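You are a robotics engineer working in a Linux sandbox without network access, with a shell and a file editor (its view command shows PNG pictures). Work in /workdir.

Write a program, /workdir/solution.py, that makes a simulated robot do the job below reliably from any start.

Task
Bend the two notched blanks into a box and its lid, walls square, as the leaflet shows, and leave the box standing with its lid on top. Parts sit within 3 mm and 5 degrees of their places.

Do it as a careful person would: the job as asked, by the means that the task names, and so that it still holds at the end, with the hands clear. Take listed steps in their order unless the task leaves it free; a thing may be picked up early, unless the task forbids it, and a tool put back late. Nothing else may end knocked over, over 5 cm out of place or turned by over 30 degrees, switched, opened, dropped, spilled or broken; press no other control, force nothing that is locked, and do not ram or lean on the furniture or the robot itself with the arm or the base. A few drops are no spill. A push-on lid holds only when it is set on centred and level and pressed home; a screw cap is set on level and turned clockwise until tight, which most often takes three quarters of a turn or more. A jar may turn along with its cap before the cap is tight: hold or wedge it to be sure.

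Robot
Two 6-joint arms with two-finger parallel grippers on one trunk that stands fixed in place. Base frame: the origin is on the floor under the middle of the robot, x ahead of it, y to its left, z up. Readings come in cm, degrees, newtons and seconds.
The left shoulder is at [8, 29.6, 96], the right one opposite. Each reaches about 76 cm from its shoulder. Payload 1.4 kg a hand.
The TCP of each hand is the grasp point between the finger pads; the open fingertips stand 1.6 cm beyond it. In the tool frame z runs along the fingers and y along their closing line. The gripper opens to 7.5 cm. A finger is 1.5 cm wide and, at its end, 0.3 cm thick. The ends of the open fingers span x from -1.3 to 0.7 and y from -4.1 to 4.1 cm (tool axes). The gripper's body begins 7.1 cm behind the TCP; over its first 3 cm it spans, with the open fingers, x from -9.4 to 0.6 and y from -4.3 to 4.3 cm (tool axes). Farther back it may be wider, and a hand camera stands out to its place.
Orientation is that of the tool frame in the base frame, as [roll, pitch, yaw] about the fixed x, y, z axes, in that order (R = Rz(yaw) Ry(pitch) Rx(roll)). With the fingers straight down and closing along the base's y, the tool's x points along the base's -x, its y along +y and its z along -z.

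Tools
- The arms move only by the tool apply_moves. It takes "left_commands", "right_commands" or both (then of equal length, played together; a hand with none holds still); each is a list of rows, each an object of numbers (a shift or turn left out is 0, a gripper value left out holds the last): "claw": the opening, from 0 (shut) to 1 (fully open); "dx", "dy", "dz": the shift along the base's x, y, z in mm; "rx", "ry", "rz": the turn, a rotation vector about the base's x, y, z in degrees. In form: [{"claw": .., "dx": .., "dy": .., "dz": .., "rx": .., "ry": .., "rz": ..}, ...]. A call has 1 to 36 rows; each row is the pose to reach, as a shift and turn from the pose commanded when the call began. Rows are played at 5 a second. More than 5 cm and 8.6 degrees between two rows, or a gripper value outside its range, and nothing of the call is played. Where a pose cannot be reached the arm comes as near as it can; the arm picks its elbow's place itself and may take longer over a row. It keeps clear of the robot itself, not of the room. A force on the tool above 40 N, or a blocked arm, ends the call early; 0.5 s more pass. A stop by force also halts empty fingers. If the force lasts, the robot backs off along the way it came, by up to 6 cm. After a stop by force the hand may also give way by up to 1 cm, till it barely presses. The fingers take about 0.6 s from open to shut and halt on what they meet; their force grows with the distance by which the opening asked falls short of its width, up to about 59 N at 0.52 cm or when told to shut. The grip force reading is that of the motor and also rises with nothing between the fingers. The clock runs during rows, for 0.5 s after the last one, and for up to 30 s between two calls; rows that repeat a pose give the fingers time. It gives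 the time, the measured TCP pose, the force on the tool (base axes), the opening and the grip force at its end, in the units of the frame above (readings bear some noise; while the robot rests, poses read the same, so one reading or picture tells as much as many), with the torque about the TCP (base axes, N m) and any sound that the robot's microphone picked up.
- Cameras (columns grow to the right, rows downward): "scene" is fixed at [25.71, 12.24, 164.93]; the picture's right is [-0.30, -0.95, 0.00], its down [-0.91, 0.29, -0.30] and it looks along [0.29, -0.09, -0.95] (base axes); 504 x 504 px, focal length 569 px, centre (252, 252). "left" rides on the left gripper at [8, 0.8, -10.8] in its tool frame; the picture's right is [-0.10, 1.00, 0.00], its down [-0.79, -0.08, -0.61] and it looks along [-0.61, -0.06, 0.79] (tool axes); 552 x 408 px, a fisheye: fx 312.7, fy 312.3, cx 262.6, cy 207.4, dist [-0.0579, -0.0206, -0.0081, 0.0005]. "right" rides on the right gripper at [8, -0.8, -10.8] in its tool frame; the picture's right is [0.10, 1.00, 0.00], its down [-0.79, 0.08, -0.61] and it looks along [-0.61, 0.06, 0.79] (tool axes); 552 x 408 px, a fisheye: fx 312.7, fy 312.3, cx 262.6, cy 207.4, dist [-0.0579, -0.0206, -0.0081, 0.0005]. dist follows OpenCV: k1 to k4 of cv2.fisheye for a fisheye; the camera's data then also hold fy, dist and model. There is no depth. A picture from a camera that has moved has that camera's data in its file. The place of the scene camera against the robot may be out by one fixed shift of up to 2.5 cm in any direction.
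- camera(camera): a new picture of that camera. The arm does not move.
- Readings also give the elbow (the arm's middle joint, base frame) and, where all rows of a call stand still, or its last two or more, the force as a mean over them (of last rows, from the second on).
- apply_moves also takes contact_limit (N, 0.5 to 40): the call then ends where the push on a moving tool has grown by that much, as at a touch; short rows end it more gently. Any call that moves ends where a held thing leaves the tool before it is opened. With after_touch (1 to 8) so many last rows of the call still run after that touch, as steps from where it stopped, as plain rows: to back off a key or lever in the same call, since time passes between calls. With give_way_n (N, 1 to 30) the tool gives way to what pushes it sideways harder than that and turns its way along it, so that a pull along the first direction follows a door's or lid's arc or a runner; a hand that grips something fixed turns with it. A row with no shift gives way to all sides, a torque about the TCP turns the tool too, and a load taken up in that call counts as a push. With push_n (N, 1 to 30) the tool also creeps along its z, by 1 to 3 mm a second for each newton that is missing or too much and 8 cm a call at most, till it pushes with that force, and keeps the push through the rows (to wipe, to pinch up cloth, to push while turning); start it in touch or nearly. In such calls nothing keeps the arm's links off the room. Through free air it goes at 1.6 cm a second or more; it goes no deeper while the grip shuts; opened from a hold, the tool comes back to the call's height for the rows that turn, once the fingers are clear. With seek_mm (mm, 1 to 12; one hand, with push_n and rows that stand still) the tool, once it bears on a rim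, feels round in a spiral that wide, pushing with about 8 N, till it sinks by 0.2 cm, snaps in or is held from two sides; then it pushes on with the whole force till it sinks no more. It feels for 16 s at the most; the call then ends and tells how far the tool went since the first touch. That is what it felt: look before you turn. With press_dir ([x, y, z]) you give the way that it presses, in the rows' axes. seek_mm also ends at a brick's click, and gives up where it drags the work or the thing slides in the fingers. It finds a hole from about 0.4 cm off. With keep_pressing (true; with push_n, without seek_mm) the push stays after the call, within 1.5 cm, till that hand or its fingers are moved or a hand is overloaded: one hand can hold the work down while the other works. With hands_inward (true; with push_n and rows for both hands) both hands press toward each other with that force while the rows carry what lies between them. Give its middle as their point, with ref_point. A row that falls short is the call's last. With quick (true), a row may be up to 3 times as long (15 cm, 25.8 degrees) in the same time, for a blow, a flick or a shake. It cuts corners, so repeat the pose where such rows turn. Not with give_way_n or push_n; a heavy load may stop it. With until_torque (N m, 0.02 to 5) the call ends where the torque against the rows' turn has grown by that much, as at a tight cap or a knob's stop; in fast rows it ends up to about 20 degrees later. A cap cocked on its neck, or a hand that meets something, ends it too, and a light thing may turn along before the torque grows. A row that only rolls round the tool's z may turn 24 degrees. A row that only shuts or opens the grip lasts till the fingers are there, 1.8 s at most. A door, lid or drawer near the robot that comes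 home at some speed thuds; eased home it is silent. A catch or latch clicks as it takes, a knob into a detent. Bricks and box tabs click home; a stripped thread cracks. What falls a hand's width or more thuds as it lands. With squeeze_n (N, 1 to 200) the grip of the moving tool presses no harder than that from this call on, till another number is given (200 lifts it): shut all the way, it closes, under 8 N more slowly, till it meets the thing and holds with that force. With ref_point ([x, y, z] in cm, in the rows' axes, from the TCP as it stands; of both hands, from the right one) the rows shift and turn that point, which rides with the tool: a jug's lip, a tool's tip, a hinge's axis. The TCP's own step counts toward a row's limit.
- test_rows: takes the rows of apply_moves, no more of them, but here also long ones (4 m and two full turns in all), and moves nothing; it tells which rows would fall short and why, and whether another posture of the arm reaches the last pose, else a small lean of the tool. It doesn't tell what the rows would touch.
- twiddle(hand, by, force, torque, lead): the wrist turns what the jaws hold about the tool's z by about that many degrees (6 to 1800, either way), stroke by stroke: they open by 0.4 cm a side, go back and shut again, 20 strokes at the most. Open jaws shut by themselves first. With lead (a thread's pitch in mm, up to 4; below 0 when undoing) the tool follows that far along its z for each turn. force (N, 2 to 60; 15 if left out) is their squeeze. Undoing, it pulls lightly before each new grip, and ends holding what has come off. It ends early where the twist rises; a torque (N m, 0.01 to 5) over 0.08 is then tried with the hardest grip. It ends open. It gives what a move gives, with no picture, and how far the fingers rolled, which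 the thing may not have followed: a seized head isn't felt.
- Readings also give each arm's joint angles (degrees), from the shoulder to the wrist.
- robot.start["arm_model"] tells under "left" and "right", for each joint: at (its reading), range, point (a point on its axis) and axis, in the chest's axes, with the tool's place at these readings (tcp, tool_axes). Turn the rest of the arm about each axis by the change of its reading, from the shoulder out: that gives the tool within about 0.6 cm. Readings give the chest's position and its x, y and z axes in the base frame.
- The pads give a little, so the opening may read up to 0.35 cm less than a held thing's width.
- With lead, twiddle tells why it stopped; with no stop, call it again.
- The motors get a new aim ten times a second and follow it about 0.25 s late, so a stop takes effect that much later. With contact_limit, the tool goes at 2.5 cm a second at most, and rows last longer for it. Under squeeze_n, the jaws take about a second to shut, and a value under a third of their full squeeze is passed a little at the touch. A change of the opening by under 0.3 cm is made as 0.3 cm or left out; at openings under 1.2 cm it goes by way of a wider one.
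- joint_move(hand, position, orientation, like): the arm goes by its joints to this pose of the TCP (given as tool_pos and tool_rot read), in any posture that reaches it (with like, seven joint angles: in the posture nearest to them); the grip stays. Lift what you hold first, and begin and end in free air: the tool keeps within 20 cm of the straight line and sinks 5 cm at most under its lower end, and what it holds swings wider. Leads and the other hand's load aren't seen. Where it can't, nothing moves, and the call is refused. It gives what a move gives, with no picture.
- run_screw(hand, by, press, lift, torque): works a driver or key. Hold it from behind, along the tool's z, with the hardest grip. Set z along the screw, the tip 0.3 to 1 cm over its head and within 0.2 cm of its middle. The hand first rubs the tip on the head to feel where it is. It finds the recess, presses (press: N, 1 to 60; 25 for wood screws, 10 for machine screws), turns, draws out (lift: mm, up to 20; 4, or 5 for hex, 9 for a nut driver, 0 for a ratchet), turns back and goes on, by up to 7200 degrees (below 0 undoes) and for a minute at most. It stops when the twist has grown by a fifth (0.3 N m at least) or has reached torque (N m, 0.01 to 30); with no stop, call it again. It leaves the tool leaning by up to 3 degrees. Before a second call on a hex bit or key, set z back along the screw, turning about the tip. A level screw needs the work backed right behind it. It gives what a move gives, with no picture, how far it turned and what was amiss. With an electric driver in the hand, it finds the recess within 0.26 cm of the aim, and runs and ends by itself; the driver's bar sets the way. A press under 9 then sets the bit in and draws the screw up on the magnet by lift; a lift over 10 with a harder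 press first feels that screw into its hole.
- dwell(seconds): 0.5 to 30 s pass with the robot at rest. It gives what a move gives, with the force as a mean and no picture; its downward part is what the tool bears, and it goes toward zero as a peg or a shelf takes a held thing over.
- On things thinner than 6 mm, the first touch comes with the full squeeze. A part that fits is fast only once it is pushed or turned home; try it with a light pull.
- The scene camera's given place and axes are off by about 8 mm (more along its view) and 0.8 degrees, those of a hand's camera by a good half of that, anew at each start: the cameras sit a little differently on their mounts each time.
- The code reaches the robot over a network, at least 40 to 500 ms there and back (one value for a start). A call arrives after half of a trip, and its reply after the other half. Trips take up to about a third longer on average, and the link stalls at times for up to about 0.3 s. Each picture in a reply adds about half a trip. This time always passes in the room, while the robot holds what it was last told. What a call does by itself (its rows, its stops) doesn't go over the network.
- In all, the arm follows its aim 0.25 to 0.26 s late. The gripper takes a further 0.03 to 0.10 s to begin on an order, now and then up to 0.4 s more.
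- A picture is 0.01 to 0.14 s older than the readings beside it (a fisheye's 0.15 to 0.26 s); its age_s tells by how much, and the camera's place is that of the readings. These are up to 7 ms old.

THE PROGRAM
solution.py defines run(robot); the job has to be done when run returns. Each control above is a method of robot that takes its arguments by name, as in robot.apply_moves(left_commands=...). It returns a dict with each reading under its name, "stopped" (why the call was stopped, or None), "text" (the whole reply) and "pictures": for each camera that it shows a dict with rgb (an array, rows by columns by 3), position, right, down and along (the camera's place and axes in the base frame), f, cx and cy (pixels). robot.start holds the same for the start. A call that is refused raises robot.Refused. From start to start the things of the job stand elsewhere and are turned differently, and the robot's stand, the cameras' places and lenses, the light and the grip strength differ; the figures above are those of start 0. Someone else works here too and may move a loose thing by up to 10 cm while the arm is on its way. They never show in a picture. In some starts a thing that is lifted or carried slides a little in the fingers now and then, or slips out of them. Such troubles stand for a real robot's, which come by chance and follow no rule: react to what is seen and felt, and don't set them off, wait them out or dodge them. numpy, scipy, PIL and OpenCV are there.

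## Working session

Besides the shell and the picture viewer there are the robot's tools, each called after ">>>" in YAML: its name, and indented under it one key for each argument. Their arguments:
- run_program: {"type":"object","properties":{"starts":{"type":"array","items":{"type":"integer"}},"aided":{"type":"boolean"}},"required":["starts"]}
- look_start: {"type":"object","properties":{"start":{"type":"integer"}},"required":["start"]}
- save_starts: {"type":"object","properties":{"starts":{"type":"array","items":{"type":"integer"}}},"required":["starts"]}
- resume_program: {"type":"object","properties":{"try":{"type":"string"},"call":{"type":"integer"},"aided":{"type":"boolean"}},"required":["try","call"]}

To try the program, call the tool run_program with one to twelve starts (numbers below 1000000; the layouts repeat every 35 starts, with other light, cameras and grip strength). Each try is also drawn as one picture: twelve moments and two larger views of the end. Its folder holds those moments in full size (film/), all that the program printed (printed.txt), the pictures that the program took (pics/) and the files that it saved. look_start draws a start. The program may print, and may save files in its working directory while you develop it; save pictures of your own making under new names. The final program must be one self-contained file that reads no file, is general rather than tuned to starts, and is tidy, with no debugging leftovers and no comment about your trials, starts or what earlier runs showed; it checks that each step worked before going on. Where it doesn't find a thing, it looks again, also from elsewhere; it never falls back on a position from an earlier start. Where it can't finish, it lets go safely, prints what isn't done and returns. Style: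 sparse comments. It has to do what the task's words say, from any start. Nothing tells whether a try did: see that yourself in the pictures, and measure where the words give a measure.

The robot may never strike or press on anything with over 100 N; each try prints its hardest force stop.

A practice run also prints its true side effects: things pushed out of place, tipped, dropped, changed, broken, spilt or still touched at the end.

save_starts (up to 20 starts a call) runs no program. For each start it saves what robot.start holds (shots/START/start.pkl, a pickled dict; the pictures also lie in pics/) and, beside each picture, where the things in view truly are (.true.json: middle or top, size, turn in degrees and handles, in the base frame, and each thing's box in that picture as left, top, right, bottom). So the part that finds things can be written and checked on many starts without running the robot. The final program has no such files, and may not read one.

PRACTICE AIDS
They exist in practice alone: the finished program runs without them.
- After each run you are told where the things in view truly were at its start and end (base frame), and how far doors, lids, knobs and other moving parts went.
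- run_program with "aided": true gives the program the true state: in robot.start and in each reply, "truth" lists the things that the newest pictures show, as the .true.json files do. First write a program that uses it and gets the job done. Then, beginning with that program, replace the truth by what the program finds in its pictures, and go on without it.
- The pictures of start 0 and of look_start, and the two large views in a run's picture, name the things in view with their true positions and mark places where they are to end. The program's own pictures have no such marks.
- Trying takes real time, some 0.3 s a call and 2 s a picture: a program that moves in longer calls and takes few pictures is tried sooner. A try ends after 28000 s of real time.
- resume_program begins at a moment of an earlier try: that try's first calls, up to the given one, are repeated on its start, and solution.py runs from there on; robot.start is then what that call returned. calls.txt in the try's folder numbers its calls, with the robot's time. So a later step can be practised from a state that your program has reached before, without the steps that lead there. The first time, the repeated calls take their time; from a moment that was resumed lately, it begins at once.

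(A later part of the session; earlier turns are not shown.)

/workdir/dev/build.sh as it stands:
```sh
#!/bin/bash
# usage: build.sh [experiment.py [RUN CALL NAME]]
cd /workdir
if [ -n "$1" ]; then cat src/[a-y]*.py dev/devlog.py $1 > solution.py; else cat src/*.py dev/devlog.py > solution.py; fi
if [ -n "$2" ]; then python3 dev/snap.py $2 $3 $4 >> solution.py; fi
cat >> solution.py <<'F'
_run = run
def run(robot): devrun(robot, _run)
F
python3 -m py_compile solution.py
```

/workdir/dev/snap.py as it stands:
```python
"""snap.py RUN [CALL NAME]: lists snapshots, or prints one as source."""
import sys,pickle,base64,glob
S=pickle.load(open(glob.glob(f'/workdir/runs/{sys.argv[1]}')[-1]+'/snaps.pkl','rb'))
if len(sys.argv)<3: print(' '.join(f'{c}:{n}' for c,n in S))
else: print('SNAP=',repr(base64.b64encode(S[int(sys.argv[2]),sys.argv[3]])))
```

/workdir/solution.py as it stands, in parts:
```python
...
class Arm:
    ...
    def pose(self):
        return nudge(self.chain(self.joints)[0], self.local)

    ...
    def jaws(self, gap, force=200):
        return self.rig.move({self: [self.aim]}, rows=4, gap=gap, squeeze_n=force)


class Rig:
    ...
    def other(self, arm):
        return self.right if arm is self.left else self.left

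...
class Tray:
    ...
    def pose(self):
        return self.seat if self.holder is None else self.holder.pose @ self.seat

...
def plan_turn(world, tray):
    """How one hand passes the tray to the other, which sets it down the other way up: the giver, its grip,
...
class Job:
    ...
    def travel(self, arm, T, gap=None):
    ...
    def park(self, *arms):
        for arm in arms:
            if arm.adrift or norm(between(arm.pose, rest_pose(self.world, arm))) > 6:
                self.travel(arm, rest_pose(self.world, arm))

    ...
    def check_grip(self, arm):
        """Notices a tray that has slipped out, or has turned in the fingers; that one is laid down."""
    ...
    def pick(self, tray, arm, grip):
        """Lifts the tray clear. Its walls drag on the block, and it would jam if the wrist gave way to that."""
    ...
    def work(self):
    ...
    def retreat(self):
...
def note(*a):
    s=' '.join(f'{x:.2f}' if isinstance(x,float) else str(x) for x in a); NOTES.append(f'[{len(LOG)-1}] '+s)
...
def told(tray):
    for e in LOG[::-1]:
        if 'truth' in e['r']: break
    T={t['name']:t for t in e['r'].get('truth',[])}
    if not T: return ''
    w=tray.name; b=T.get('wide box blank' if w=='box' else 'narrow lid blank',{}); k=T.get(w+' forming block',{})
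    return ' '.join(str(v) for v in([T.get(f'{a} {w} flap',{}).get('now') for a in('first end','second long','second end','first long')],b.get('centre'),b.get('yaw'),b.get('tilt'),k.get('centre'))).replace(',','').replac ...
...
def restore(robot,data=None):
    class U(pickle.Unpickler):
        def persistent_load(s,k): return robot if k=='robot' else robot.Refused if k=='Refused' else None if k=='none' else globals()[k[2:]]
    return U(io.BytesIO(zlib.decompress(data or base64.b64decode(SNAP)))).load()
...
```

```bash
cd /workdir; cat src/f_plan.py
```

```text
# ---------------------------------------------------------------- planning

FINGER_SKIN = np.array([(x, s * y, z) for z in np.r_[1.56:0:-0.25, -0.3:-3.6:-0.4] for s in (-1, 1)
                        for x, y in np.linspace(*finger_corners(z), int(3.2 - 1.1 * min(z, 1)))])
PUSHED_TO = (90, 62, 90, 62)  # the jaws finish the long walls
HALFWAY = (50, 35, 50, 35)  # a low wall takes much force, which no one posture of the hand bears all the way
HOLD = 20  # newtons that keep the floor on its block
Touch = namedtuple("Touch", "angle lever hold stray")


class Push:
    """One or many fingertip strokes on a flap. A row of `form` holds the tool's lean about x and y, its yaw,
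    how far it turns with the flap, and the touching point's place from the hinge and along it."""

    def __init__(self, tray, flap, form):
        self.tray, self.flap, self.form = tray, flap, form
        self.bias, self.reached = np.zeros(3), tray.angles[flap]
        x, y, yaw, self.follow, self.radius, self.along = form.T
        self.R = (turn(x, y) @ turn(z=yaw) @ DOWN)[..., :3, :3]
        low, now = tray.wall < 3, min(tray.angles[flap], PUSHED_TO[flap])
        staged = low and min(now, tray.angles[flap - 2]) < HALFWAY[flap] - 15
        self.end = HALFWAY[flap] if staged else PUSHED_TO[flap]
        self.sweep = min(now, PUSHED_TO[flap] - 15), max(now, self.end)
        self.heavy = low and (flap in LONG or not staged)
        ends = FINGER_SKIN[FINGER_SKIN[:, 2] > TIP]
        low = np.exp(-self.axes(30)[2] @ self.turned(30) @ (ends - TIP_MIDDLE).T / 0.15)
        self.tip = low @ ends / low.sum(-1, keepdims=True)

    def axes(self, angle):
        way, face = (v[self.flap] for v in self.tray.axes(np.full(4, angle)))
        return np.stack([way, HINGE[self.flap % 2], face])

    def turned(self, angle):
        return rot(HINGE[self.flap] * (self.follow * angle)[..., None]) @ self.R

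    def touch(self, r, u, h, tilt=5, slack=0.2):
        """From the fingers' points in the flap's axes: the lowest height over the flap; the lever of that touch,
        should the hand tilt so far toward the hinge; and how far the fingers can slide before they slip off."""
        wall, span = self.tray.wall, self.tray.span[self.flap]
        h = np.where((r > -0.15) & (r < wall + 0.1) & (np.abs(u) < span + 0.1), h, 9)
        lever = np.take_along_axis(r, (h + np.radians(tilt) * r).argmin(-1)[..., None], -1)[..., 0]
        hold = np.where(h < h.min(-1, keepdims=True) + slack, np.minimum(wall - r, span - np.abs(u)), -1).max(-1)
        return h.min(-1), np.maximum(lever, 0.3 * wall), hold

    def contact(self, angle, tilt=5, slack=0.2):
        r, u, h = np.moveaxis(self.axes(angle) @ self.turned(angle) @ (FINGER_SKIN.T - self.tip[..., None]), -2, 0)
        return self.touch(r + self.radius[..., None], u + self.along[..., None], h, tilt, slack)

    def pose(self, angle, off=0 * UP):
        place = np.stack([self.radius, self.along, SHEET / 2 - self.contact(angle)[0]], -1) + off
        tip = self.tray.reach[self.flap] * OUTWARD[self.flap] + place @ self.axes(angle)
        return self.tray.pose @ frame(tip, self.turned(angle)) @ frame(-self.tip)

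    def normal(self, angle):
        """Against the push, which keeps a downward part so that the blank stays on its block."""
        return self.tray.pose[:3, :3] @ self.axes(min(angle, 82))[2]

    def needed(self, angle):
        return self.force_at(self.contact(angle)[1])

    def force_at(self, lever):
        return self.tray.torque[self.flap] / lever

    def progress(self, T):
        """The flap's angle under a tool at T, its lever and foothold, and how far the tip has strayed."""
        P = apply(inv(self.tray.pose) @ T, np.vstack([FINGER_SKIN, self.tip])) - self.tray.reach[self.flap] * OUTWARD[self.flap]
        polar = P @ OUTWARD[self.flap] - 1j * P[:, 2]
        on = (abs(polar) > 0.45 * self.tray.wall) & (abs(polar) < self.tray.wall + 0.2) & (abs(P @ HINGE[self.flap]) < self.tray.span[self.flap] + 0.2)
        angle = max(np.degrees(np.angle(polar[on]).max(initial=-1)), self.reached - 5)
        r, u, h = self.axes(angle) @ P.T
        height, lever, hold = self.touch(r, u, h, slack=0.33)
        return Touch(angle, lever, hold if height < 0.4 else -1, vec(r[-1] - self.radius, u[-1] - self.along, 0))


def rate_pushes(world, arm, push):
    """The cost of each stroke, and the arm's spheres along it."""
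    tray, flap = push.tray, push.flap
    others, costs, bodies = sheet_solids(tray, flap) + [block_solid(tray)], [], []
    for angle in np.linspace(*push.sweep, 3):
        T, force, axes = push.pose(angle), np.minimum(push.needed(angle), 60), push.axes(angle) @ tray.pose[:3, :3].T
        q, room = arm.solve(T)
        lead, K = arm.yielding(q, -force[:, None] * axes[2]), axes @ arm.stiffness(q) @ axes.T
        room = np.minimum(room, np.minimum(q + lead - arm.limits[:, 0], arm.limits[:, 1] - q - lead).min(-1))
        spheres = arm_spheres(arm, q, 0)
        cost = (norm(lead) / 22) ** 2 + 4 * lack(room - 2, 10) + 6 * lack(world.room(spheres, tray) - 0.3, 1.8)
        cost += 6 * lack((distance(arm_spheres(arm, q + lead, 0)[0], [TRUNK]) - spheres[1]).min(1) - 0.3, 1.8)
        cost += 2 * lack(distance(spheres[0][:, 6:FINGERS.stop], others).min(1) + 0.1, 0.5)
        cost += (K[:, :2, 2] / K[:, 2:, 2]) ** 2 @ vec(3, 1.5) * (1.3 - angle / 90)  # a wrong force makes the tip slide
        cost += sum(0.4 * (tray.wall / push.contact(angle, tilt)[1]) ** 2 for tilt in (0, 8, 16))
        cost += 6 * lack(push.contact(angle, slack=0.03)[2], 0.35)
        costs.append(cost + (force / 17) ** 2 + 12 * lack(push.contact(angle)[2], 0.35 + 0.2 * tray.wall))
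        bodies.append(spheres[0])
    cost = (np.max(costs, 0) + np.mean(costs, 0)) / 2 + 0.3 * (push.along / 3) ** 2
    # Under a heavy load a fingertip digs in if it stands upright on the sheet or leans far over sideways.
    x, y, _ = np.stack([push.axes(angle)[2] @ push.turned(angle) for angle in np.linspace(*push.sweep, 9)]).T
    digging = 12 * lack(np.hypot(np.minimum(x + 0.15, 0), y), 0.36) + 60 * np.maximum(abs(y) - 0.4, 0) ** 2
    cost += digging.max(1) * push.heavy + (12 + 10 * push.heavy) * np.maximum(x + 0.05, 0).max(1)
    return cost, np.stack(bodies, 1), spheres[1]


def plan_pushes(world, arm, tray, flap):
    """Good strokes for each of five places along the flap, by random search and refinement."""
    rng, count = world.rng, 8000
    lean = 68 * rng.random(count) ** 0.6 * np.exp(2j * np.pi * rng.random(count))
    places = np.linspace(-1, 1, 5) * min(tray.span[flap] - 1.3, 4.5)
    forms = np.c_[lean.real, lean.imag, rng.uniform(-180, 180, count), rng.uniform(-0.1, 0.8, count),
                  tray.wall - rng.uniform(0.3, 1, count), rng.choice(places, count)]
    kept = []
    for scale in (1, 0.6, 0.3):
        push = Push(tray, flap, forms)
        forms = forms[np.min([arm.solve(push.pose(a))[1] for a in push.sweep], 0) > 1]
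        if len(forms):
            cost, bodies, radii = rate_pushes(world, arm, Push(tray, flap, forms))
            best = [k for place in places for k in [k for k in np.argsort(cost) if forms[k, 5] == place][:16]]
            kept += [(cost[k], forms[k], bodies[k], radii) for k in best]
            forms = np.repeat(forms[best], 15, 0)
            forms = forms + scale * vec(7, 7, 14, 0.12, 0.12, 0) * rng.standard_normal(forms.shape)
    return sorted(kept, key=lambda row: row[0])


def plan_fold(world, tray, flaps):
    """A stroke for each hand, on opposite flaps and in line, so that the two hold the blank for each other."""
    best, (left, right) = (60,), world.rig.arms
    for a, b in (flaps, flaps[::-1]):
        theirs = plan_pushes(world, right, tray, b)
        for cost, form, body, radii in plan_pushes(world, left, tray, a):
            some = [row for row in theirs if row[1][5] == form[5] and cost + row[0] < best[0]]
            if some:
                bodies = np.stack([row[2] for row in some])
                free = np.min([apart((bodies[:, k], radii), (body[k], radii)) for k in range(3)], 0)
                total = cost + np.array([row[0] for row in some]) + 5 * lack(free - 0.6, 2.5)
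                if total.min() < best[0]:
                    best = (total.min(), {left: Push(tray, a, form), right: Push(tray, b, some[total.argmin()][1])})
                    why = (float(cost), float(some[total.argmin()][0]), float(free[total.argmin()]))  # dev
    if len(best) == 1:
        raise Trouble(f"no clear way to bend the walls of the {tray.name}")
    note('plan', tray.name, np.array(why).round(1), *[f"{p.flap} {p.form.round(1).tolist()} N {p.needed(0):.0f}/{p.needed(p.end):.0f} lead {[int(norm(a.yielding(a.solve(p.pose(t))[0], p.needed(t) * p.normal(t)))) for t in p.sweep]}" for a, p in best[1].items()])  # dev
    return best[1]


def plan_held_fold(world, tray, flap):
    """The hand and the stroke for one end wall, and the other hand's pose that holds down the far end of the floor."""
    arm = min(world.rig.arms, key=lambda arm: -arm.sign * (tray.pose[:3, :3] @ OUTWARD[flap])[1])
    holder, rows = world.rig.other(arm), plan_pushes(world, arm, tray, flap)[:12]
    poses, cost = pokes(apply(tray.pose, (2.5 - tray.reach[flap]) * OUTWARD[flap]))
    cost = cost + rate_poses(world, holder, poses, tray) + 4 * lack(holder.solve(shift(z=3) @ poses)[1] - 2, 20)
    q = holder.solve(poses)[0]
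    cost += (norm(holder.yielding(q, np.tile(-HOLD * UP, (len(q), 1)))) / 15) ** 2
    spheres = arm_spheres(holder, q, 0)
    costs = [own / 2 + cost + 5 * lack(np.min([apart(spheres, (body, radii)) for body in bodies], 0) - 0.6, 2.5) for own, _, bodies, radii in rows]
    i, k = cheapest(costs, f"bend an end wall of the {tray.name}")
    note('held', tray.name, flap, arm.side, rows[i][1].round(1).tolist(), float(rows[i][0]), float(cost[k]))  # dev
    return arm, Push(tray, flap, rows[i][1]), inv(tray.pose) @ poses[k]


def rate_poses(world, arm, T, touched, limit=40):
    """The cost of poses of the open hand, by the joints' room and the arm's distance from things."""
    q, room = arm.solve(T)
    cost = 4 * lack(room - 2, 20)
    some = cost < limit
    cost[some] += 6 * lack(world.room(arm_spheres(arm, q[some], 7.5), touched) - 0.3, 1.8)
    return cost


def rest_pose(world, arm):
    """Out of the way; with a load, over the bench."""
    if world.load(arm) is None:
        return shift(30, arm.sign * 36, 95) @ turn(y=-12) @ DOWN
    poses = shift(np.arange(30, 52, 2), 4 + arm.sign * 22, 87) @ turn(y=-12) @ DOWN
    return poses[np.argmin(4 * lack(world.bareness(poses[:, :3, 3]), 15) + rate_poses(world, arm, poses, None))]


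def plan_route(world, arm, T, gap):
    """Poses through free air to T, by the shortest of a few routes that keeps clear; a load stays low and over the bench."""
    other, start, load = world.rig.other(arm), arm.pose, world.load(arm)
    theirs, point = arm_spheres(other, other.joints, other.gap), TIP_MIDDLE if load is None else load.seat[:3, 3]

    def raised(P, height):
        back = unit(vec(*arm.points[0][:2], 0) - P[:3, 3] * vec(1, 1, 0))
        poses = [frame(UP * height + back * height * part) @ P for part in (0.3, 0.7, 1.2)]
        return next((Q for Q in poses if arm.solve(Q)[1] > 4), poses[0])

    def level(count, lag=0.0):
        """The hand turns as its joints would, that much later than it moves across."""
        turned, moved = (np.clip(np.linspace(-max(s * lag, 0), 1 + max(-s * lag, 0), count), 0, 1)[1:-1, None] for s in (1, -1))
        poses = arm.chain((1 - turned) * arm.solve(start)[0] + turned * arm.solve(T)[0])[0]
        places = (1 - moved) * apply(start, point) + moved * apply(T, point)
        places[:, 2] = max(apply(start, point)[2], apply(T, point)[2])
        return frame(places - apply(poses, point)) @ poses

    routes = [[]] + [[raised(start, a), raised(T, b)] for a, b in ((2, 2), (5, 2), (2, 5), (5, 5))]
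    routes += [[raised(start, a), *shift(z=h) @ level(6), raised(T, a)] for a, h in ((2, 1), (4, 3), (5, 6), (7, 9))]
    routes += [[raised(start, 9), raised(T, 9)]] + [[raised(start, h), rest_pose(world, arm), raised(T, h)] for h in (3, 7)]
    wanted = 2.2 if load is None else 1.6
    for lag in (0, -0.8, 0.8) if load is not None and norm(between(start, T)) > 15 else ():
        poses = shift(z=np.arange(-8, 12, 0.7))[:, None] @ level(14, lag)
        q, room = arm.solve(poses)
        lowest = ((world.room(arm_spheres(arm, q, gap, load), carried=load) > wanted + 0.2) & (room > 4)).argmax(0)
        routes += [list(poses[maximum_filter1d(lowest, width), range(12)]) for width in (1, 3)]
    costs, ways = [], []
    for k, stops in enumerate(routes):
        qs, room = arm.solve(np.array([start] + stops + [T]))
        q = np.vstack([np.linspace(a, b, int(np.abs(b - a).max() / 4) + 3)[1:] for a, b in zip(qs, qs[1:])])
        spheres, poses = arm_spheres(arm, q, gap, load), arm.chain(q)[0]
        free = np.minimum(world.room(spheres, carried=load), apart(spheres, theirs))
        ends = np.min([free[i] + 0.3 * norm(spheres[0][:, 0] - spheres[0][i, 0]) for i in (0, -1)], 0)
        cost = 0.1 * min(k, 9) + 10 * np.maximum(np.minimum(ends - 0.2, wanted) - free, 0).max() + 100 * (room[1:].min() < 1)
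        if load is not None:
            exposed = world.exposure(load, poses @ load.seat)
            cost += (exposed.max() + exposed.mean()) / 2 - exposed[[0, -1]].min()
        costs.append(cost)
        ways.append(poses)
        if min(costs) < 0.1 * (k + 1):
            break
    if min(costs) > 3 or load: note('  travel', arm.side, np.round(costs, 1), *([] if load is None else [(apply(ways[np.argmin(costs)] @ load.seat, load.hull())[::4, :, 2].min(-1) - world.bench).round()]))  # dev
    return ways[np.argmin(costs)]


def grips_on(tray, from_rim, depth, places=(-1, 0, 1), most_lean=40):
    """Grips across the long walls, in the tray's frame, and what each costs by itself."""
    x, lean, way = (v.ravel() for v in np.meshgrid(places, np.arange(-most_lean, most_lean + 1, 8), (0, 180)))
    grips = tray.face(from_rim) @ shift(x, 0, -depth) @ turn(y=lean) @ turn(z=way) @ DOWN @ frame(-TIP_MIDDLE)
    beyond_view = apply(inv(grips), tray.hull())[..., 0].max(-1) - 9
    return grips, (lean / 35) ** 2 + (x / 4) ** 2 + (np.maximum(beyond_view, 0) / 2.5) ** 2


def carrying_grips(tray, from_rim, places=(-1, 0, 1)):
    """Grips whose fingertips are near the floor, where the walls are stiff."""
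    return grips_on(tray, from_rim, tray.grip_depth if from_rim else 1.4, places)


def rate_visits(world, arm, tray, poses, grips):
    """The cost of coming down to each grip at each pose of the tray."""
    T = np.reshape(poses, (-1, 1, 4, 4)) @ grips
    return np.maximum(rate_poses(world, arm, T, tray), 4 * lack(arm.solve(shift(z=tray.wall + 2.5) @ T)[1] - 2, 20))


def cheapest(costs, what):
    if not np.size(costs) or np.min(costs) > 30:
        raise Trouble(f"no clear way to {what}")
    note('  cheapest', what, float(np.min(costs)))  # dev
    return np.unravel_index(np.argmin(costs), np.shape(costs))


def plan_visit(world, tray, grips, cost):
    """The empty hand and the one of these grips that are easiest."""
    costs = [cost + rate_visits(world, arm, tray, tray.pose, grips)[0] + 99 * (world.load(arm) is not None) for arm in world.rig.arms]
    i, k = cheapest(costs, f"reach the {tray.name}")
    return world.rig.arms[i], grips[k]


def plan_slewing(world, tray, aside=False):
    """How to move a block out of the box's way, crosswise, or back home once its blank is folded: the hand, its grip, and
    a move sideways, a turn and another move sideways. Moved lengthwise, the blank would leave its block behind."""
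    headings = heading(tray.pose) + vec(-20, -10, 0, 10, 20) if aside else vec(heading(tray.home)) if tray.folded else np.arange(70, 111, 10.0)
    turns = (np.r_[headings, headings + 180] - heading(tray.pose) + 180) % 360 - 180
    before, by, after = (v.reshape(-1, 1) for v in np.meshgrid(np.arange(-6, 6.1, 1.5), turns[abs(turns) < 125], np.arange(-6, 6.1, 1.5)))
    part = np.arange(-1, 8) / 6
    ways = tray.pose @ shift(y=before * (part >= 0)) @ turn(z=by * np.clip(part, 0, 1)) @ shift(y=after * (part > 1))
    (x, y), goals, others = tray.reach[:2], ways[:, -1], world.solids([tray])
    foot = cuboid((-x, x), (-y, y), (-tray.block_height,) * 2)[::4]
    outline = np.vstack([tray.points(tray.angles)[::12], tray.hull()[::2], foot])
    clear = distance(apply(ways, outline), others).min(2)
    cost = 6 * lack(clear[:, 1:].min(1) - min(0.2, distance(apply(tray.pose, outline), others).min() - 0.3), 1.3)
    cost += 3 * lack(world.bareness(apply(goals, foot)), 2).mean(1) + ((before / 5) ** 2 + (after / 5) ** 2 + (by / 100) ** 2)[:, 0]
    other = world.lid if tray is world.box else world.box
    if aside:
        cost += 10 * lack(np.maximum(swing_room(other, LONG, tray, inv(other.pose) @ goals), 0), 2.5)
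    elif tray.folded:
        cost += (norm((goals - tray.home)[:, :2, 3]) / 2) ** 2
    else:
        cost += 10 * lack(swing_room(tray, ENDS, other, inv(goals) @ other.pose) - 0.3, 2.5)
        hands = np.vstack([cuboid((s * (x + 1), s * (x + 3.5 + out)), (-y, y), (z, z))[::4]
                           for s in (-1, 1) for out, z in ((0, -tray.wall), (3, 1.5))])
        cost += 5 * lack(distance(apply(goals, hands), others).min(1) + 0.5, 3) + 4 * lack(world.bareness(apply(goals, hands)), 1.5).mean(1)
        cost += ((abs(heading(tray.pose) + by[:, 0]) - 90) / 22) ** 2
    some = np.argsort(cost)[:150]
    grips, grip_cost = grips_on(tray, False, tray.grip_depth, (0,))
    costs = [cost[some, None] + grip_cost + 99 * (world.load(arm) is not None)
             + rate_visits(world, arm, tray, ways[some][:, [0, 1, 4, 7, 8]], grips).reshape(len(some), 5, -1).max(1) for arm in world.rig.arms]
    i, j, k = cheapest(costs, f"turn the block of the {tray.name}")
    note('slew', world.rig.arms[i].side, tray.name, float(before[some[j], 0]), float(by[some[j], 0]), float(after[some[j], 0]), float(cost[some[j]]))  # dev
    return world.rig.arms[i], grips[k], (shift(y=before[some[j], 0]), turn(z=by[some[j], 0]), shift(y=after[some[j], 0]))


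def plan_tipping(world, tray):
    """For a tray on its side: the hand, its grip from floor to rim, and the tray's pose when leant over."""
    up = np.sign(tray.pose[2, 1])
    top, foot = shift(0, vec(up, -up) * tray.reach[LEFT], -tray.wall / 2)
    grips, cost = grips_on(tray, False, tray.grip_depth)
    grips = top @ turn(x=-90 * up) @ grips
    leant = shift(z=0.4 * tray.wall + 0.6) @ tray.pose @ foot @ turn(x=vec(-58, 58)) @ inv(foot)
    landing = apply(leant @ top, cuboid((-6, 6), (0, 2 * up), (0, 0))) * (1, 1, 0) + UP * world.bench
    free = np.minimum(world.bareness(landing) + 1, distance(landing, world.solids([tray])))
    cost = cost + 8 * lack(np.maximum(free, 0), 3).max(-1)[:, None]
    costs = [cost + rate_visits(world, arm, tray, tray.pose, grips) + rate_poses(world, arm, leant[:, None] @ grips, tray)
             + 99 * (world.load(arm) is not None) for arm in world.rig.arms]
    i, j, k = cheapest(costs, f"tip the {tray.name} over")
    return world.rig.arms[i], grips[k], leant[j]


def pokes(point):
    """Poses of the shut hand with its fingertips at this point, and what each costs by itself."""
    way, lean, roll = (v.ravel() for v in np.meshgrid((-50, -25, 0, 25, 50), (-20, 0, 15, 30, 45), (0, 90, 180, 270)))
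    return frame(point) @ turn(z=way) @ turn(y=-lean) @ turn(z=roll) @ DOWN @ frame(-TIP_MIDDLE), (lean / 35) ** 2


def rate_pokes(world, arm, tray, T):
    """The cost of each way (a column of poses) that comes down beside or into the tray and then pushes it, up to each pose."""
    q, room = arm.solve(T)
    clear = world.room(arm_spheres(arm, q, 0), carried=tray)
    clear[:2] = world.room(arm_spheres(arm, q[:2], 0))
    return np.maximum.accumulate(4 * lack(room - 2, 20) + 4 * lack(np.maximum(clear, 0.2 * clear), 1.2)) + 99 * (world.load(arm) is not None)


def plan_shoving(world, tray):
    """How to push a tray from behind, or drag it from within, to where it can be gripped:
    the hand, its first and last pose, and the tray's shift."""
    (x, y), others, plans, costs = tray.reach[:2], world.solids([tray]), [], []
    kinds = [(flap, -x - 1.8, 1.2) for flap in ENDS]  # the way, and the fingertips' start and free run along it
    if tray.side_known and tray.rim_up:
        kinds += [(flap, x - 3, 2.3) for flap in ENDS] + [(flap, 0, y - 0.7) for flap in LONG]
    far, (grips, grip_cost) = vec(1, 2, 3.5, 5, 8, 11, 14, 17), carrying_grips(tray, tray.rim_up)
    for flap, begin, run in kinds:
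        ahead = tray.pose[:3, :3] @ OUTWARD[flap]
        ahead = np.r_[ahead[:2], max(ahead[2], 0)]
        moves = frame(far[:, None] * ahead)
        hulls = apply(moves @ tray.pose, tray.hull())
        free, at_first = distance(hulls, others), min(distance(apply(tray.pose, tray.hull()), others).min(), 0)
        crowding = lack(np.maximum(np.minimum(free, world.bareness(hulls)), 0), 3.5)
        goals = moves @ shift(*apply(tray.pose, -tray.wall / 2 * UP)[:2]) @ turn(z=heading(tray.pose)) @ standing(world, tray, tray.rim_up)
        gripping = np.min([grip_cost + rate_visits(world, arm, tray, goals, grips) for arm in world.rig.arms], (0, 2))
        cost = 12 * np.maximum.accumulate(np.maximum(at_first - free.min(1) - 0.5, 0)) + (far / 14) ** 2 + np.minimum(gripping / 2, 14)
        cost += 4 * crowding.mean(1) + 30 * ((world.bareness(hulls) < 0.3) & (free > 2)).mean(1)
        cost += (4 * crowding.max(1) + 30 * (far < 5)) * (not world.on_bench(tray))
        starts, own_cost = pokes(apply(tray.pose, begin * OUTWARD[flap] - tray.wall / 2 * UP))
        hands = frame(np.r_[[4 * UP, 0 * UP], np.outer(far + run, ahead)])[:, None] @ starts
        for arm in world.rig.arms:
            total = cost[:, None] + own_cost + rate_pokes(world, arm, tray, hands)[2:]
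            j, k = np.unravel_index(total.argmin(), total.shape)
            plans.append((arm, starts[k], hands[j + 2, k], moves[j]))
            costs.append(total[j, k])
            note('    shove?', flap, float(begin), arm.side, float(far[j]), float(cost[j]), float(gripping[j]), float(total[j, k]))  # dev
    return plans[cheapest(costs, f"push the {tray.name} free")[0]]


def plan_feeling(world, tray):
    """The hand, and its pose in the tray's frame, just over the middle of the upper face."""
    starts, cost = (np.concatenate(v) for v in zip(*[pokes(apply(tray.pose @ tray.face(tray.rim_up), (x, 0, 0)) + 0.6 * UP) for x in (-3, 0, 3)]))
    i, k = cheapest([cost + rate_pokes(world, arm, tray, shift(z=vec(5, 1, -2))[:, None] @ starts)[-1] for arm in world.rig.arms], f"feel the {tray.name}")
    return world.rig.arms[i], inv(tray.pose) @ starts[k]


def plan_gripping(world, tray):
    return plan_visit(world, tray, *carrying_grips(tray, tray.rim_up))


def can(plan, world, tray):
    with suppress(Trouble):
        return bool(plan(world, tray))
    return False


def standing(world, tray, rim_up):
    return shift(z=world.bench + SHEET / 2 + (0 if rim_up else tray.wall)) @ turn(x=180 * rim_up)


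def rate_carrying(world, tray, goals):
    """The cost, by arm, goal and grip, of moving the tray with the same side up; and the grips."""
    if tray.holder is not None:
        grips = inv(tray.seat)[None]
        return [rate_visits(world, arm, tray, goals, grips) + 99 * (arm is not tray.holder) for arm in world.rig.arms], grips
    grips, cost = carrying_grips(tray, tray.rim_up)
    return [cost + rate_visits(world, arm, tray, tray.pose, grips) + rate_visits(world, arm, tray, goals, grips) for arm in world.rig.arms], grips


def free_spots(world, tray, rim_up):
    """Poses in which the tray could stand on the bench, with their costs. One hand has to reach both trays later."""
    x, y, yaw = (v.ravel() for v in np.meshgrid(np.arange(22, 60, 2.0), np.arange(-26, 42, 2.0), np.arange(-90, 90, 15)))
    spots, other = shift(x, y) @ turn(z=yaw) @ standing(world, tray, rim_up), world.lid if tray is world.box else world.box
    cost = 6 * lack(world.margin(apply(spots, tray.hull()[::4])).min(-1) - 1.5, 5) + ((x - 38) / 25) ** 2
    far, chosen = (np.hypot(y, 2 * (y - other.pose[1, 3])) / 45) ** 2, []
    for k in np.argsort(cost + far)[:4000]:
        if cost[k] < 9 and len(chosen) < 70 and all(np.hypot(x[k] - x[j], y[k] - y[j]) + abs(yaw[k] - yaw[j]) / 8 > 6 for j in chosen):
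            chosen.append(k)
    spots, cost, far = np.concatenate([spots[chosen], spots[chosen] @ turn(z=180)]), cost[chosen], far[chosen]
    if chosen and tray is world.box and rim_up:
        far = far / 4 + np.minimum(rate_covering(world, spots)[0].min((0, 1, 3)).reshape(2, -1).min(0), 16)
    return spots, np.tile(cost + far, 2)


def plan_carrying(world, tray):
    """The hand, its grip, and a spot to stand the tray on, the same side up."""
    spots, cost = free_spots(world, tray, tray.rim_up)
    costs, grips = rate_carrying(world, tray, spots)
    i, j, k = cheapest(np.array(costs) + cost[:, None], f"set the {tray.name} down")
    return world.rig.arms[i], grips[k], spots[j]


def lid_seat(box_pose, box):
    return box_pose @ turn(x=180) @ shift(z=box.wall + SHEET / 2)


# The lid's way onto the box: its roll, pitch and yaw, and its low corner's offset and depth below the rim.
APPROACH = ((12, 5, 1.5, 1, 6.5, -3), (12, 5, 1.5, 1.5, 3.5, -1.6), (12, 5, 1.5, 0.5, 0.5, -0.8))
ENTRY = ((12, 5, 1.5, 0.5, 0.5, 0.65), (12, 5, 1.5, -0.6, 0.4, 0.65), (12, 0, 1, -0.9, 0.2, 0.7), (12, 0, 0, -1, -0.6, 0.7),
         (0, 0, 0, -1, -1.1, 0.9))


def lid_way(lid, grip, side):
    """Those poses, from the lid's seat, with the low corner at the camera's end of the lid."""
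    end = np.sign(apply(grip, (8, 0, -10.8))[0])
    corner = vec(end * lid.reach[FAR], side * lid.reach[LEFT], -lid.wall)
    roll, pitch, yaw, x, y, depth = np.array(APPROACH + ENTRY).T
    return shift(corner[0] + end * x, corner[1] + side * y, -depth) @ turn(-side * roll, end * pitch, -end * side * yaw) @ frame(-corner)


def rate_covering(world, box_poses):
    """The cost of putting the lid on, by arm, side of its low corner, pose of the box and grip; and the grips."""
    seats = lid_seat(box_poses, world.box)
    costs, grips = rate_carrying(world, world.lid, seats)
    ways = np.array([[lid_way(world.lid, grip, side)[[0, 2, -1]] @ grip for grip in grips] for side in (-1, 1)])
    hands = seats[:, None, None] @ ways[:, None]
    return np.array([cost + 4 * lack(arm.solve(hands)[1].min(-1) - 2, 15) for arm, cost in zip(world.rig.arms, costs)]), grips


def plan_covering(world):
    """The hand, its grip on the lid, the way round that the lid goes on, and its poses on the way."""
    costs, grips = rate_covering(world, world.box.pose @ BOTH_WAYS)
    i, side, way, k = cheapest(costs, "carry the lid to the box")
    return world.rig.arms[i], grips[k], BOTH_WAYS[way], lid_way(world.lid, grips[k], 2 * side - 1)


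def plan_turn(world, tray):
    """How one hand passes the tray to the other, which sets it down the other way up: the giver, its grip,
    the tray's pose at the meeting, the taker's grip, and the spot."""
    from_rim = tray.rim_up
    spots, spot_cost = free_spots(world, tray, not from_rim)
    cheapest(spot_cost, f"set the {tray.name} down")
    gives, give_cost = carrying_grips(tray, from_rim) if tray.holder is None else (inv(tray.seat)[None], np.zeros(1))
    takes, take_cost = carrying_grips(tray, not from_rim, np.arange(-5, 5.1))
    rng, count, plans, costs = world.rng, 150000, [], []
    solids, out = world.solids([tray]) + [block_solid(tray)], shift(z=(tray.wall + 1.5) * (1 - 2 * from_rim))
    for giver in [tray.holder] if tray.holder else world.rig.arms:
        taker = world.rig.other(giver)
        picking = give_cost + (0 if tray.holder else rate_visits(world, giver, tray, tray.pose, gives)[0])
        setting = take_cost + spot_cost[:, None] + rate_visits(world, taker, tray, spots, takes)

        def onward(meet, t):
            return setting[:, t] + cdist(spots[:, :2, 3], meet[:, :2, 3]) / 7

        g, t = (rng.choice(len(c), count, p=np.exp(c.min() - c) / np.exp(c.min() - c).sum()) for c in (picking / 1.5, setting.min(0) / 1.5))
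        meet = frame(rng.uniform((26, -14, 0), (56, 26, 0), (count, 3)), Rotation.random(count, rng).as_matrix())
        meet[:, 2, 3] = world.bench + 1 + 14 * rng.random(count) ** 2 - apply(meet, tray.hull()[::3])[..., 2].min(-1)
        for scale in (1, 0.7, 0.5, 0.25):
            arms, poses = (giver, taker, giver, taker), (meet @ gives[g], meet @ takes[t], meet @ out @ gives[g], meet @ inv(out) @ takes[t])
            cost = picking[g] + sum(3 * lack(arm.solve(T)[1] - 2, 25) for arm, T in zip(arms, poses))
            some = np.argsort(cost + setting.min(0)[t])[:5000]
            P = apply(meet[some], tray.hull())
            clear = np.minimum(distance(P, solids), P[..., 2] - world.bench).min(-1)
            cost = cost[some] + onward(meet[some], t[some]).min(0) + world.exposure(tray, meet[some]) + 6 * lack(clear - 0.6, 1.4)
            some, cost = some[np.argsort(cost)[:500]], np.sort(cost)[:500]
            mine, theirs, *outside = (arm_spheres(arm, arm.solve(T[some])[0], 7.5) for arm, T in zip(arms, poses))
            gap = np.array([apart((a, mine[1]), (b, theirs[1])) for a, b in zip(mine[0], theirs[0])])
            cost = cost + 8 * lack(gap - 0.8, 1.8) + sum(4 * lack(world.room(s, carried=tray) - 0.6, 2) for s in (mine, theirs, *outside))
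            best = some[np.argsort(cost)[:40]]
            plans.append((giver, gives[g[best[0]]], meet[best[0]], takes[t[best[0]]], spots[onward(meet[best], t[best])[:, 0].argmin()]))
            costs.append(cost.min())
            g, t = np.repeat(g[best], 60), np.repeat(t[best], 60)
            meet = nudge(np.repeat(meet[best], 60, 0), scale * vec(12, 12, 12, 3, 3, 3) * rng.standard_normal((2400, 6)))
    return plans[cheapest(costs, f"turn the {tray.name} over")[0]]
```

```bash
cd /workdir; python3 dev/snap.py 083_start23 | tr ' ' '\n' | tail -22 | tr '\n' ' '; echo; ls dev; for f in dev/x1[5-9].py dev/x20.py; do echo "== $f"; cat $f; done; cat dev/devlog.py; sed -n 372,440p runs/083_start23/notes.txt | grep -v " see \|lift" | cut -c1-190
```

```text
383:survey 391:fold_held 412:stroke 424:survey 432:fold_held 451:stroke 466:press_home 479:survey 487:fold_held 505:stroke 512:press_home 527:survey 535:slew 556:assemble 556:orient 556:turn_over 556:pick 588:set_down 604:orient 604:cover 604:pick 649:survey 
brief.sh
build.sh
devlog.py
e1.py
e2.py
e3.py
e4.py
e5.py
e6.py
e7.py
e8.py
e9.py
ed.py
lib0.py
mid.py
show.sh
snap.py
st.sh
tidy.sh
tools.py
vis0.py
x1.py
x10.py
x11.py
x12.py
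x2.py
x20.py
x21.py
x3.py
x4.py
x5.py
x6.py
x7.py
x8.py
x9.py
== dev/x1[5-9].py
== dev/x20.py
def run(robot):
    job=Job(robot); out=[]
    for x,y,z,lean,yaw in ((33,28,93,10,0),(36,24,89,10,0),(37,26,90,0,55),(32,30,90,-10,70),(32,23,90,-18,10),(36,26,89,-5,-50),(34,30,97,35,0)):
        job.rig.move({arm: [shift(x, arm.sign * y, z) @turn(z=-arm.sign*yaw)@ turn(y=-lean) @ DOWN] for arm in job.rig.arms}, step=3, gap=7.5)
        s=''
        for arm in job.rig.arms:
            view = job.world.picture(arm.side)
            arm.given_mount = inv(arm.reading) @ view.pose
            mount = find_mount(view, arm.given_mount, arm.gap)
            s+='-' if mount is None else 'Y'
            note(arm.side,None if mount is None else between(arm.given_mount,mount))
        out.append(s)
    print(*out)


# ---- development only
import pickle, traceback
np.set_printoptions(precision=2, suppress=True, linewidth=170)
LOG=[]; NOTES=[]
def note(*a):
    s=' '.join(f'{x:.2f}' if isinstance(x,float) else str(x) for x in a); NOTES.append(f'[{len(LOG)-1}] '+s)
def keep(**k): LOG[-1].setdefault('keep',[]).append(k)
def _strip(r): return {k:({c:{a:b for a,b in p.items() if a!='rgb'} for c,p in v.items()} if k=='pictures' else v) for k,v in r.items()}
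class Proxy:
    def __init__(s,r): s._r=r; s.start=r.start; s.Refused=r.Refused; LOG.append(dict(name='start',kw={},r=_strip(r.start)))
    def __getattr__(s,n):
        def f(**kw):
            if len(LOG)>globals().get('CAP',1100): raise RuntimeError('cap')
            r=getattr(s._r,n)(**kw); LOG.append(dict(name=n,kw=kw,r=_strip(r)))
            if r.get('stopped'): note('STOPPED',r['stopped'][:150])
            for k in r:
                if 'out of reach' in k or 'sound' in k or 'hear' in k: note('!!',k,r[k])
            return r
        return f
def truth(name):
    for t in LOG[-1]['r'].get('truth',[]):
        if t['name']==name: return t
def flaps(w):
    return [ (truth(f'{a} {w} flap') or {}).get('now') for a in('first long','second long','first end','second end')]
def devrun(robot,f):
    try: f(Proxy(robot))
    except Exception: NOTES.append(traceback.format_exc()); print(traceback.format_exc()[-150:])
    pickle.dump(LOG,open('log.pkl','wb')); open('notes.txt','w').write('\n'.join(NOTES)+'\n')
def told(tray):
    for e in LOG[::-1]:
        if 'truth' in e['r']: break
    T={t['name']:t for t in e['r'].get('truth',[])}
    if not T: return ''
    w=tray.name; b=T.get('wide box blank' if w=='box' else 'narrow lid blank',{}); k=T.get(w+' forming block',{})
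    return ' '.join(str(v) for v in([T.get(f'{a} {w} flap',{}).get('now') for a in('first end','second long','second end','first long')],b.get('centre'),b.get('yaw'),b.get('tilt'),k.get('centre'))).replace(',','').replace('None','-')
def resumed(robot):
    job=Job(robot)
    for a in job.rig.arms:
        q=np.delete(robot.start[a.side+'_joint angles'],2)
        a.first=np.eye(4); a.first=inv(a.chain(q)[0])@a.reading
    return job
import io, base64, zlib
SNAPS={}
def _dump(o,robot):
    class P(pickle.Pickler):
        def persistent_id(s,x):
            if x is robot: return 'robot'
            if x is robot.Refused: return 'Refused'
            if isinstance(x,type) and globals().get(x.__name__) is x: return 'g:'+x.__name__
            if isinstance(x,np.ndarray) and x.ndim==3 and x.dtype=='u1': return 'none'
    b=io.BytesIO(); P(b).dump(o); return zlib.compress(b.getvalue(),1)
def restore(robot,data=None):
    class U(pickle.Unpickler):
        def persistent_load(s,k): return robot if k=='robot' else robot.Refused if k=='Refused' else None if k=='none' else globals()[k[2:]]
    return U(io.BytesIO(zlib.decompress(data or base64.b64decode(SNAP)))).load()
def _snapped(name):
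    f=getattr(Job,name)
    def g(self,*a,**kw):
        try: SNAPS.setdefault((len(LOG)-1,name),_dump((self,a),self.rig.robot))
        except Exception as e: note('nosnap',name,e)
        return f(self,*a,**kw)
    setattr(Job,name,g)
for _n in 'form fold stroke fold_held press_home squeeze slew pick turn_over cover survey set_down assemble work orient'.split():
    if hasattr(Job,_n): _snapped(_n)
_devrun=devrun
def devrun(robot,f):
    _devrun(robot,f); pickle.dump(SNAPS,open('snaps.pkl','wb'))
[544]   grasp 588 25.10 [-0.09 -0.27  1.56] [90.3 90.4 90.1 91.4] [45.7 0.5 79.1] -85.0 180 [45.7 0.5 77.5]
[549]   slewed [-0.37 -0.31 -4.56  0.14 -0.29  0.09] [-1.72  1.13  2.47] 5.88 [45.78  0.01] [90.3 90.6 90.1 91.5] [45.6 0.0 79.2] -9.0 179 [45.6 0.0 77.5]
[553]   slewed [ 0.35  0.29 -0.83 -0.06  0.13  0.12] [-1.44  1.04  2.09] 5.88 [45.6  -1.34] [90.3 90.7 90.1 91.5] [45.6 -1.2 79.1] -9.0 180 [45.5 -1.1 77.5]
[556]   slewn [45.7  -1.41 78.72] -9.33 [90.3 90.7 90.1 91.5] [45.6 -1.2 79.1] -9.0 180 [45.5 -1.1 77.5]
[556]   lid on? -4.85 0.50 [90.3 90.7 90.1 91.5] [45.6 -1.2 79.1] -9.0 180 [45.5 -1.1 77.5]
[556]   cheapest set the box down 1.13
[556]   cheapest turn the box over 13.07
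[562]   grasp 542 22.00 [-1.47  0.69  1.59] [90.4 90.5 90.7 90.6] [48.5 19.8 80.5] 12.0 180 [48.5 19.8 78.2]
[573]   picked 2.00 0.20 [ 0.45  0.14 -1.24] [90.4 90.6 90.7 90.7] [48.7 19.8 86.0] 12.0 180 [48.5 19.8 78.2]
[573]   cheapest set the box down 1.15
[573]   cheapest turn the box over 12.96
[573] turn left [51.86  2.11 86.65] [54.   10.   75.64] 15.00
[573]   travel left [20.9  7.2  2.7  3.8  3.5  1.6  3.3  5.2  7.6  7.4 28.9 16.   0.8] [6. 7. 7. 6. 5. 3. 2. 3. 2. 3. 4.]
[584]   grasp 540 12.60 [ 1.   -0.13 -0.39] [90.4 90.9 90.7 90.9] [52.0 2.4 86.4] 28.0 102 [48.5 19.8 78.2]
[588]   travel right [19.9  3.1  5.   3.8  5.7  6.1  7.9 10.3 12.6  9.1  8.   8.8  2.4  2.6  3.1  3.5  3.2  3.9] [4. 4. 3. 3. 2. 2. 2. 2. 2. 2. 2.]
[601]   landed [-2.19 -1.24  5.08] [ 0.13 -0.5  -0.17  0.18 -0.    0.19] [90.4 91.6 90.7 91.7] [54.0 10.1 76.0] 15.0 0 [48.5 19.8 78.2]
[604]   set down [54.25  9.9  75.88] 15.29 [90.4 91.6 90.7 91.7] [54.0 10.1 76.0] 15.0 0 [48.5 19.8 78.2]
[604]   cheapest carry the lid to the box 1.91
[614]   grasp 586 25.60 [ 0.98 -1.12  1.84] [90.3 90.7 90.1 91.5] [45.6 -1.1 79.1] -9.0 180 [45.5 -1.1 77.5]
[622]   picked 1.41 0.98 [ 0.25 -0.2  -1.5 ] [90.3 90.7 90.1 91.6] [45.7 -1.3 82.8] -9.0 179 [45.5 -1.1 77.5]
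[622]   cheapest carry the lid to the box 1.60
[622]   travel left [4.9 2.2 2.9 4.3 4.2 2.9 4.3 6.3 8.6 7.8 3.6 5.7 2.1 2.2 2.1 2.  2.3 2.1] [5. 6. 6. 6. 6. 6. 7.]
[625]   over [True] 0.09 ] [50.9 16.9 86.0] 17. ] [54.0 10.1 76.0] 15.
[625]   travel left [0.4 1.9 3.8 3.1] [6.]
[628]   over [True, True] 0.08 ] [51.3 14.1 84.3] 17. ] [54.0 10.1 76.0] 15.
[628]   travel left [0.1 1.5] [5.]
[631]   over [True, True, True] 0.09 ] [53.1 11.5 83.7] 17. ] [54.0 10.1 76.0] 15.
[634]   entry [-0.03  0.15  0.06  0.03  0.03 -0.05] [-2.  1.  1.] ] [53.1 11.2 81.8] 16. ] [54.0 10.1 76.0] 15.
[635]   entry [-0.21 -0.11  0.28  0.04 -0.02 -0.01] [-3.  1.  0.] ] [54.1 11.1 81.8] 16. ] [54.5 10.1 76.0] 16.
[638]   entry [-0.54 -0.26  0.01  0.07 -0.25  0.05] [ 4. -1.  2.] ] [54.7 10.9 81.2] 15. ] [54.8 9.9 76.0] 15.0
[639]   entry [-0.13 -0.13  0.24  0.01  0.07 -0.  ] [-3.  1.  0.] ] [54.9 10.4 81.2] 15. ] [55.0 9.8 76.0] 15.0
[640]   entry [-0.31 -0.03  0.01  0.05 -0.01  0.01] [-4.  3. -0.] ] [55.2 9.4 80.4] 14.0 ] [55.1 9.5 76.0] 14.0
[647]   home 0.62 [90.3 90.8 90.1 91.7] [55.2 9.5 79.7] 14.0 180 [45.5 -1.1 77.5] [90.4 91.6 90.7 91.7] [55.1 9.5 76.0] 14.0 0 [48.5 19.8 78.2]cat: 'dev/x1[5-9].py': No such file or directory
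```

```bash
cd /workdir; cat > dev/x22.py <<'F'
CAP=330
def rest(job):
    for attempt in range(1, 6):
        try:
            job.retreat(); job.work()
            return print("Done")
        except job.troubles as trouble:
            print(f"Looking again: {trouble}."); note('TROUBLE', trouble, told(job.box), '|', told(job.lid))
def run(robot):
    job,args=restore(robot)
    tray=job.box
    job.pick(tray, *plan_turn(job.world, tray)[:2])
    giver, give, meet, take, spot = plan_turn(job.world, tray)
    job.park(job.rig.other(giver))
    job.travel(giver, meet @ give)
    note('meet', tray.pose[:3,:3].round(2).tolist(), told(tray))
    giver.jaws(7.5); giver.jaws(0); giver.jaws(0)
    try: job.check_grip(giver)
    except Trouble as t: note('TROUBLE', t, told(tray))
    rest(job)
F
dev/build.sh dev/x22.py 083_start23 556 turn_over; ls -la solution.py
```

```text
-rw-r--r-- 1 agent agent 158115 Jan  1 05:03 solution.py
```

>>> resume_program:
  try: "083_start23"
  call: 556
  aided: true

```text
start 23: the program ran to its end; ended at 1290 s after 166 calls; force stops 0; side effects: none; picture: runs/084_start23/film.png
truly, at the start (base frame, cm): 
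truly, at the end (base frame, cm): narrow lid blank middle [59.3, -7.7, 79.7], turned 34.0 degrees; square steel offcut middle [46.6, -44.7, 76.2], turned 174.0 degrees; square steel offcut middle [46.3, -47.2, 76.1], turned 104.0 degrees; square steel offcut middle [46.5, -50.4, 76.3], turned 118.0 degrees; square steel offcut middle [49.7, -46.1, 76.2], turned 148.0 degrees; box forming block middle [48.5, 19.8, 78.2], turned 12.0 degrees; square steel offcut middle [52.9, -44.0, 76.3], turned 160.0 degrees; square steel offcut middle [45.5, -54.7, 76.1], turned 143.0 degrees; square steel offcut middle [51.5, -48.5, 76.0], turned 111.0 degrees; square steel offcut middle [54.7, -45.8, 76.2], turned 137.0 degrees; square steel offcut middle [49.8, -54.1, 76.3], turned 154.0 degrees; square steel offcut middle [52.7, -51.7, 76.3], turned 178.0 degrees; square steel offcut middle [54.6, -52.1, 76.1], turned 129.0 degrees; square steel offcut middle [45.8, -60.8, 76.0], turned 142.0 degrees; square steel offcut middle [51.3, -58.4, 76.2], turned 147.0 degrees; second end lid flap middle [53.3, -11.8, 78.6], turned to 90.1 degrees (shut 0.0, open 90.0)
truly, parts that move: second long lid flap turns from 0 (shut) to 90 (open) degrees: 0 at the start, 0 to 91.2 on the way, 91.2 at the end; first long lid flap turns from 0 (shut) to 90 (open) degrees: 0 at the start, 0 to 92 on the way, 91.9 at the end; second end lid flap turns from 0 (shut) to 90 (open) degrees: 0 at the start, 0 to 90.1 on the way, 90.1 at the end; first end lid flap turns from 0 (shut) to 90 (open) degrees: 0 at the start, 0 to 90.4 on the way, 90.4 at the end; first long box flap turns from 0 (shut) to 90 (open) degrees: 90.6 at the start, 90.6 to 90.8 on the way, 90.8 at the end; second end box flap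 turns from 0 (shut) to 90 (open) degrees: 90.7 at the start, 90.7 to 90.7 on the way, 90.7 at the end; second long box flap turns from 0 (shut) to 90 (open) degrees: 90.5 at the start, 90.5 to 90.8 on the way, 90.8 at the end; first end box flap turns from 0 (shut) to 90 (open) degrees: 90.4 at the start, 90.4 to 91.9 on the way, 91.8 at the end
Looking again: the right hand cannot reach.
Done
```

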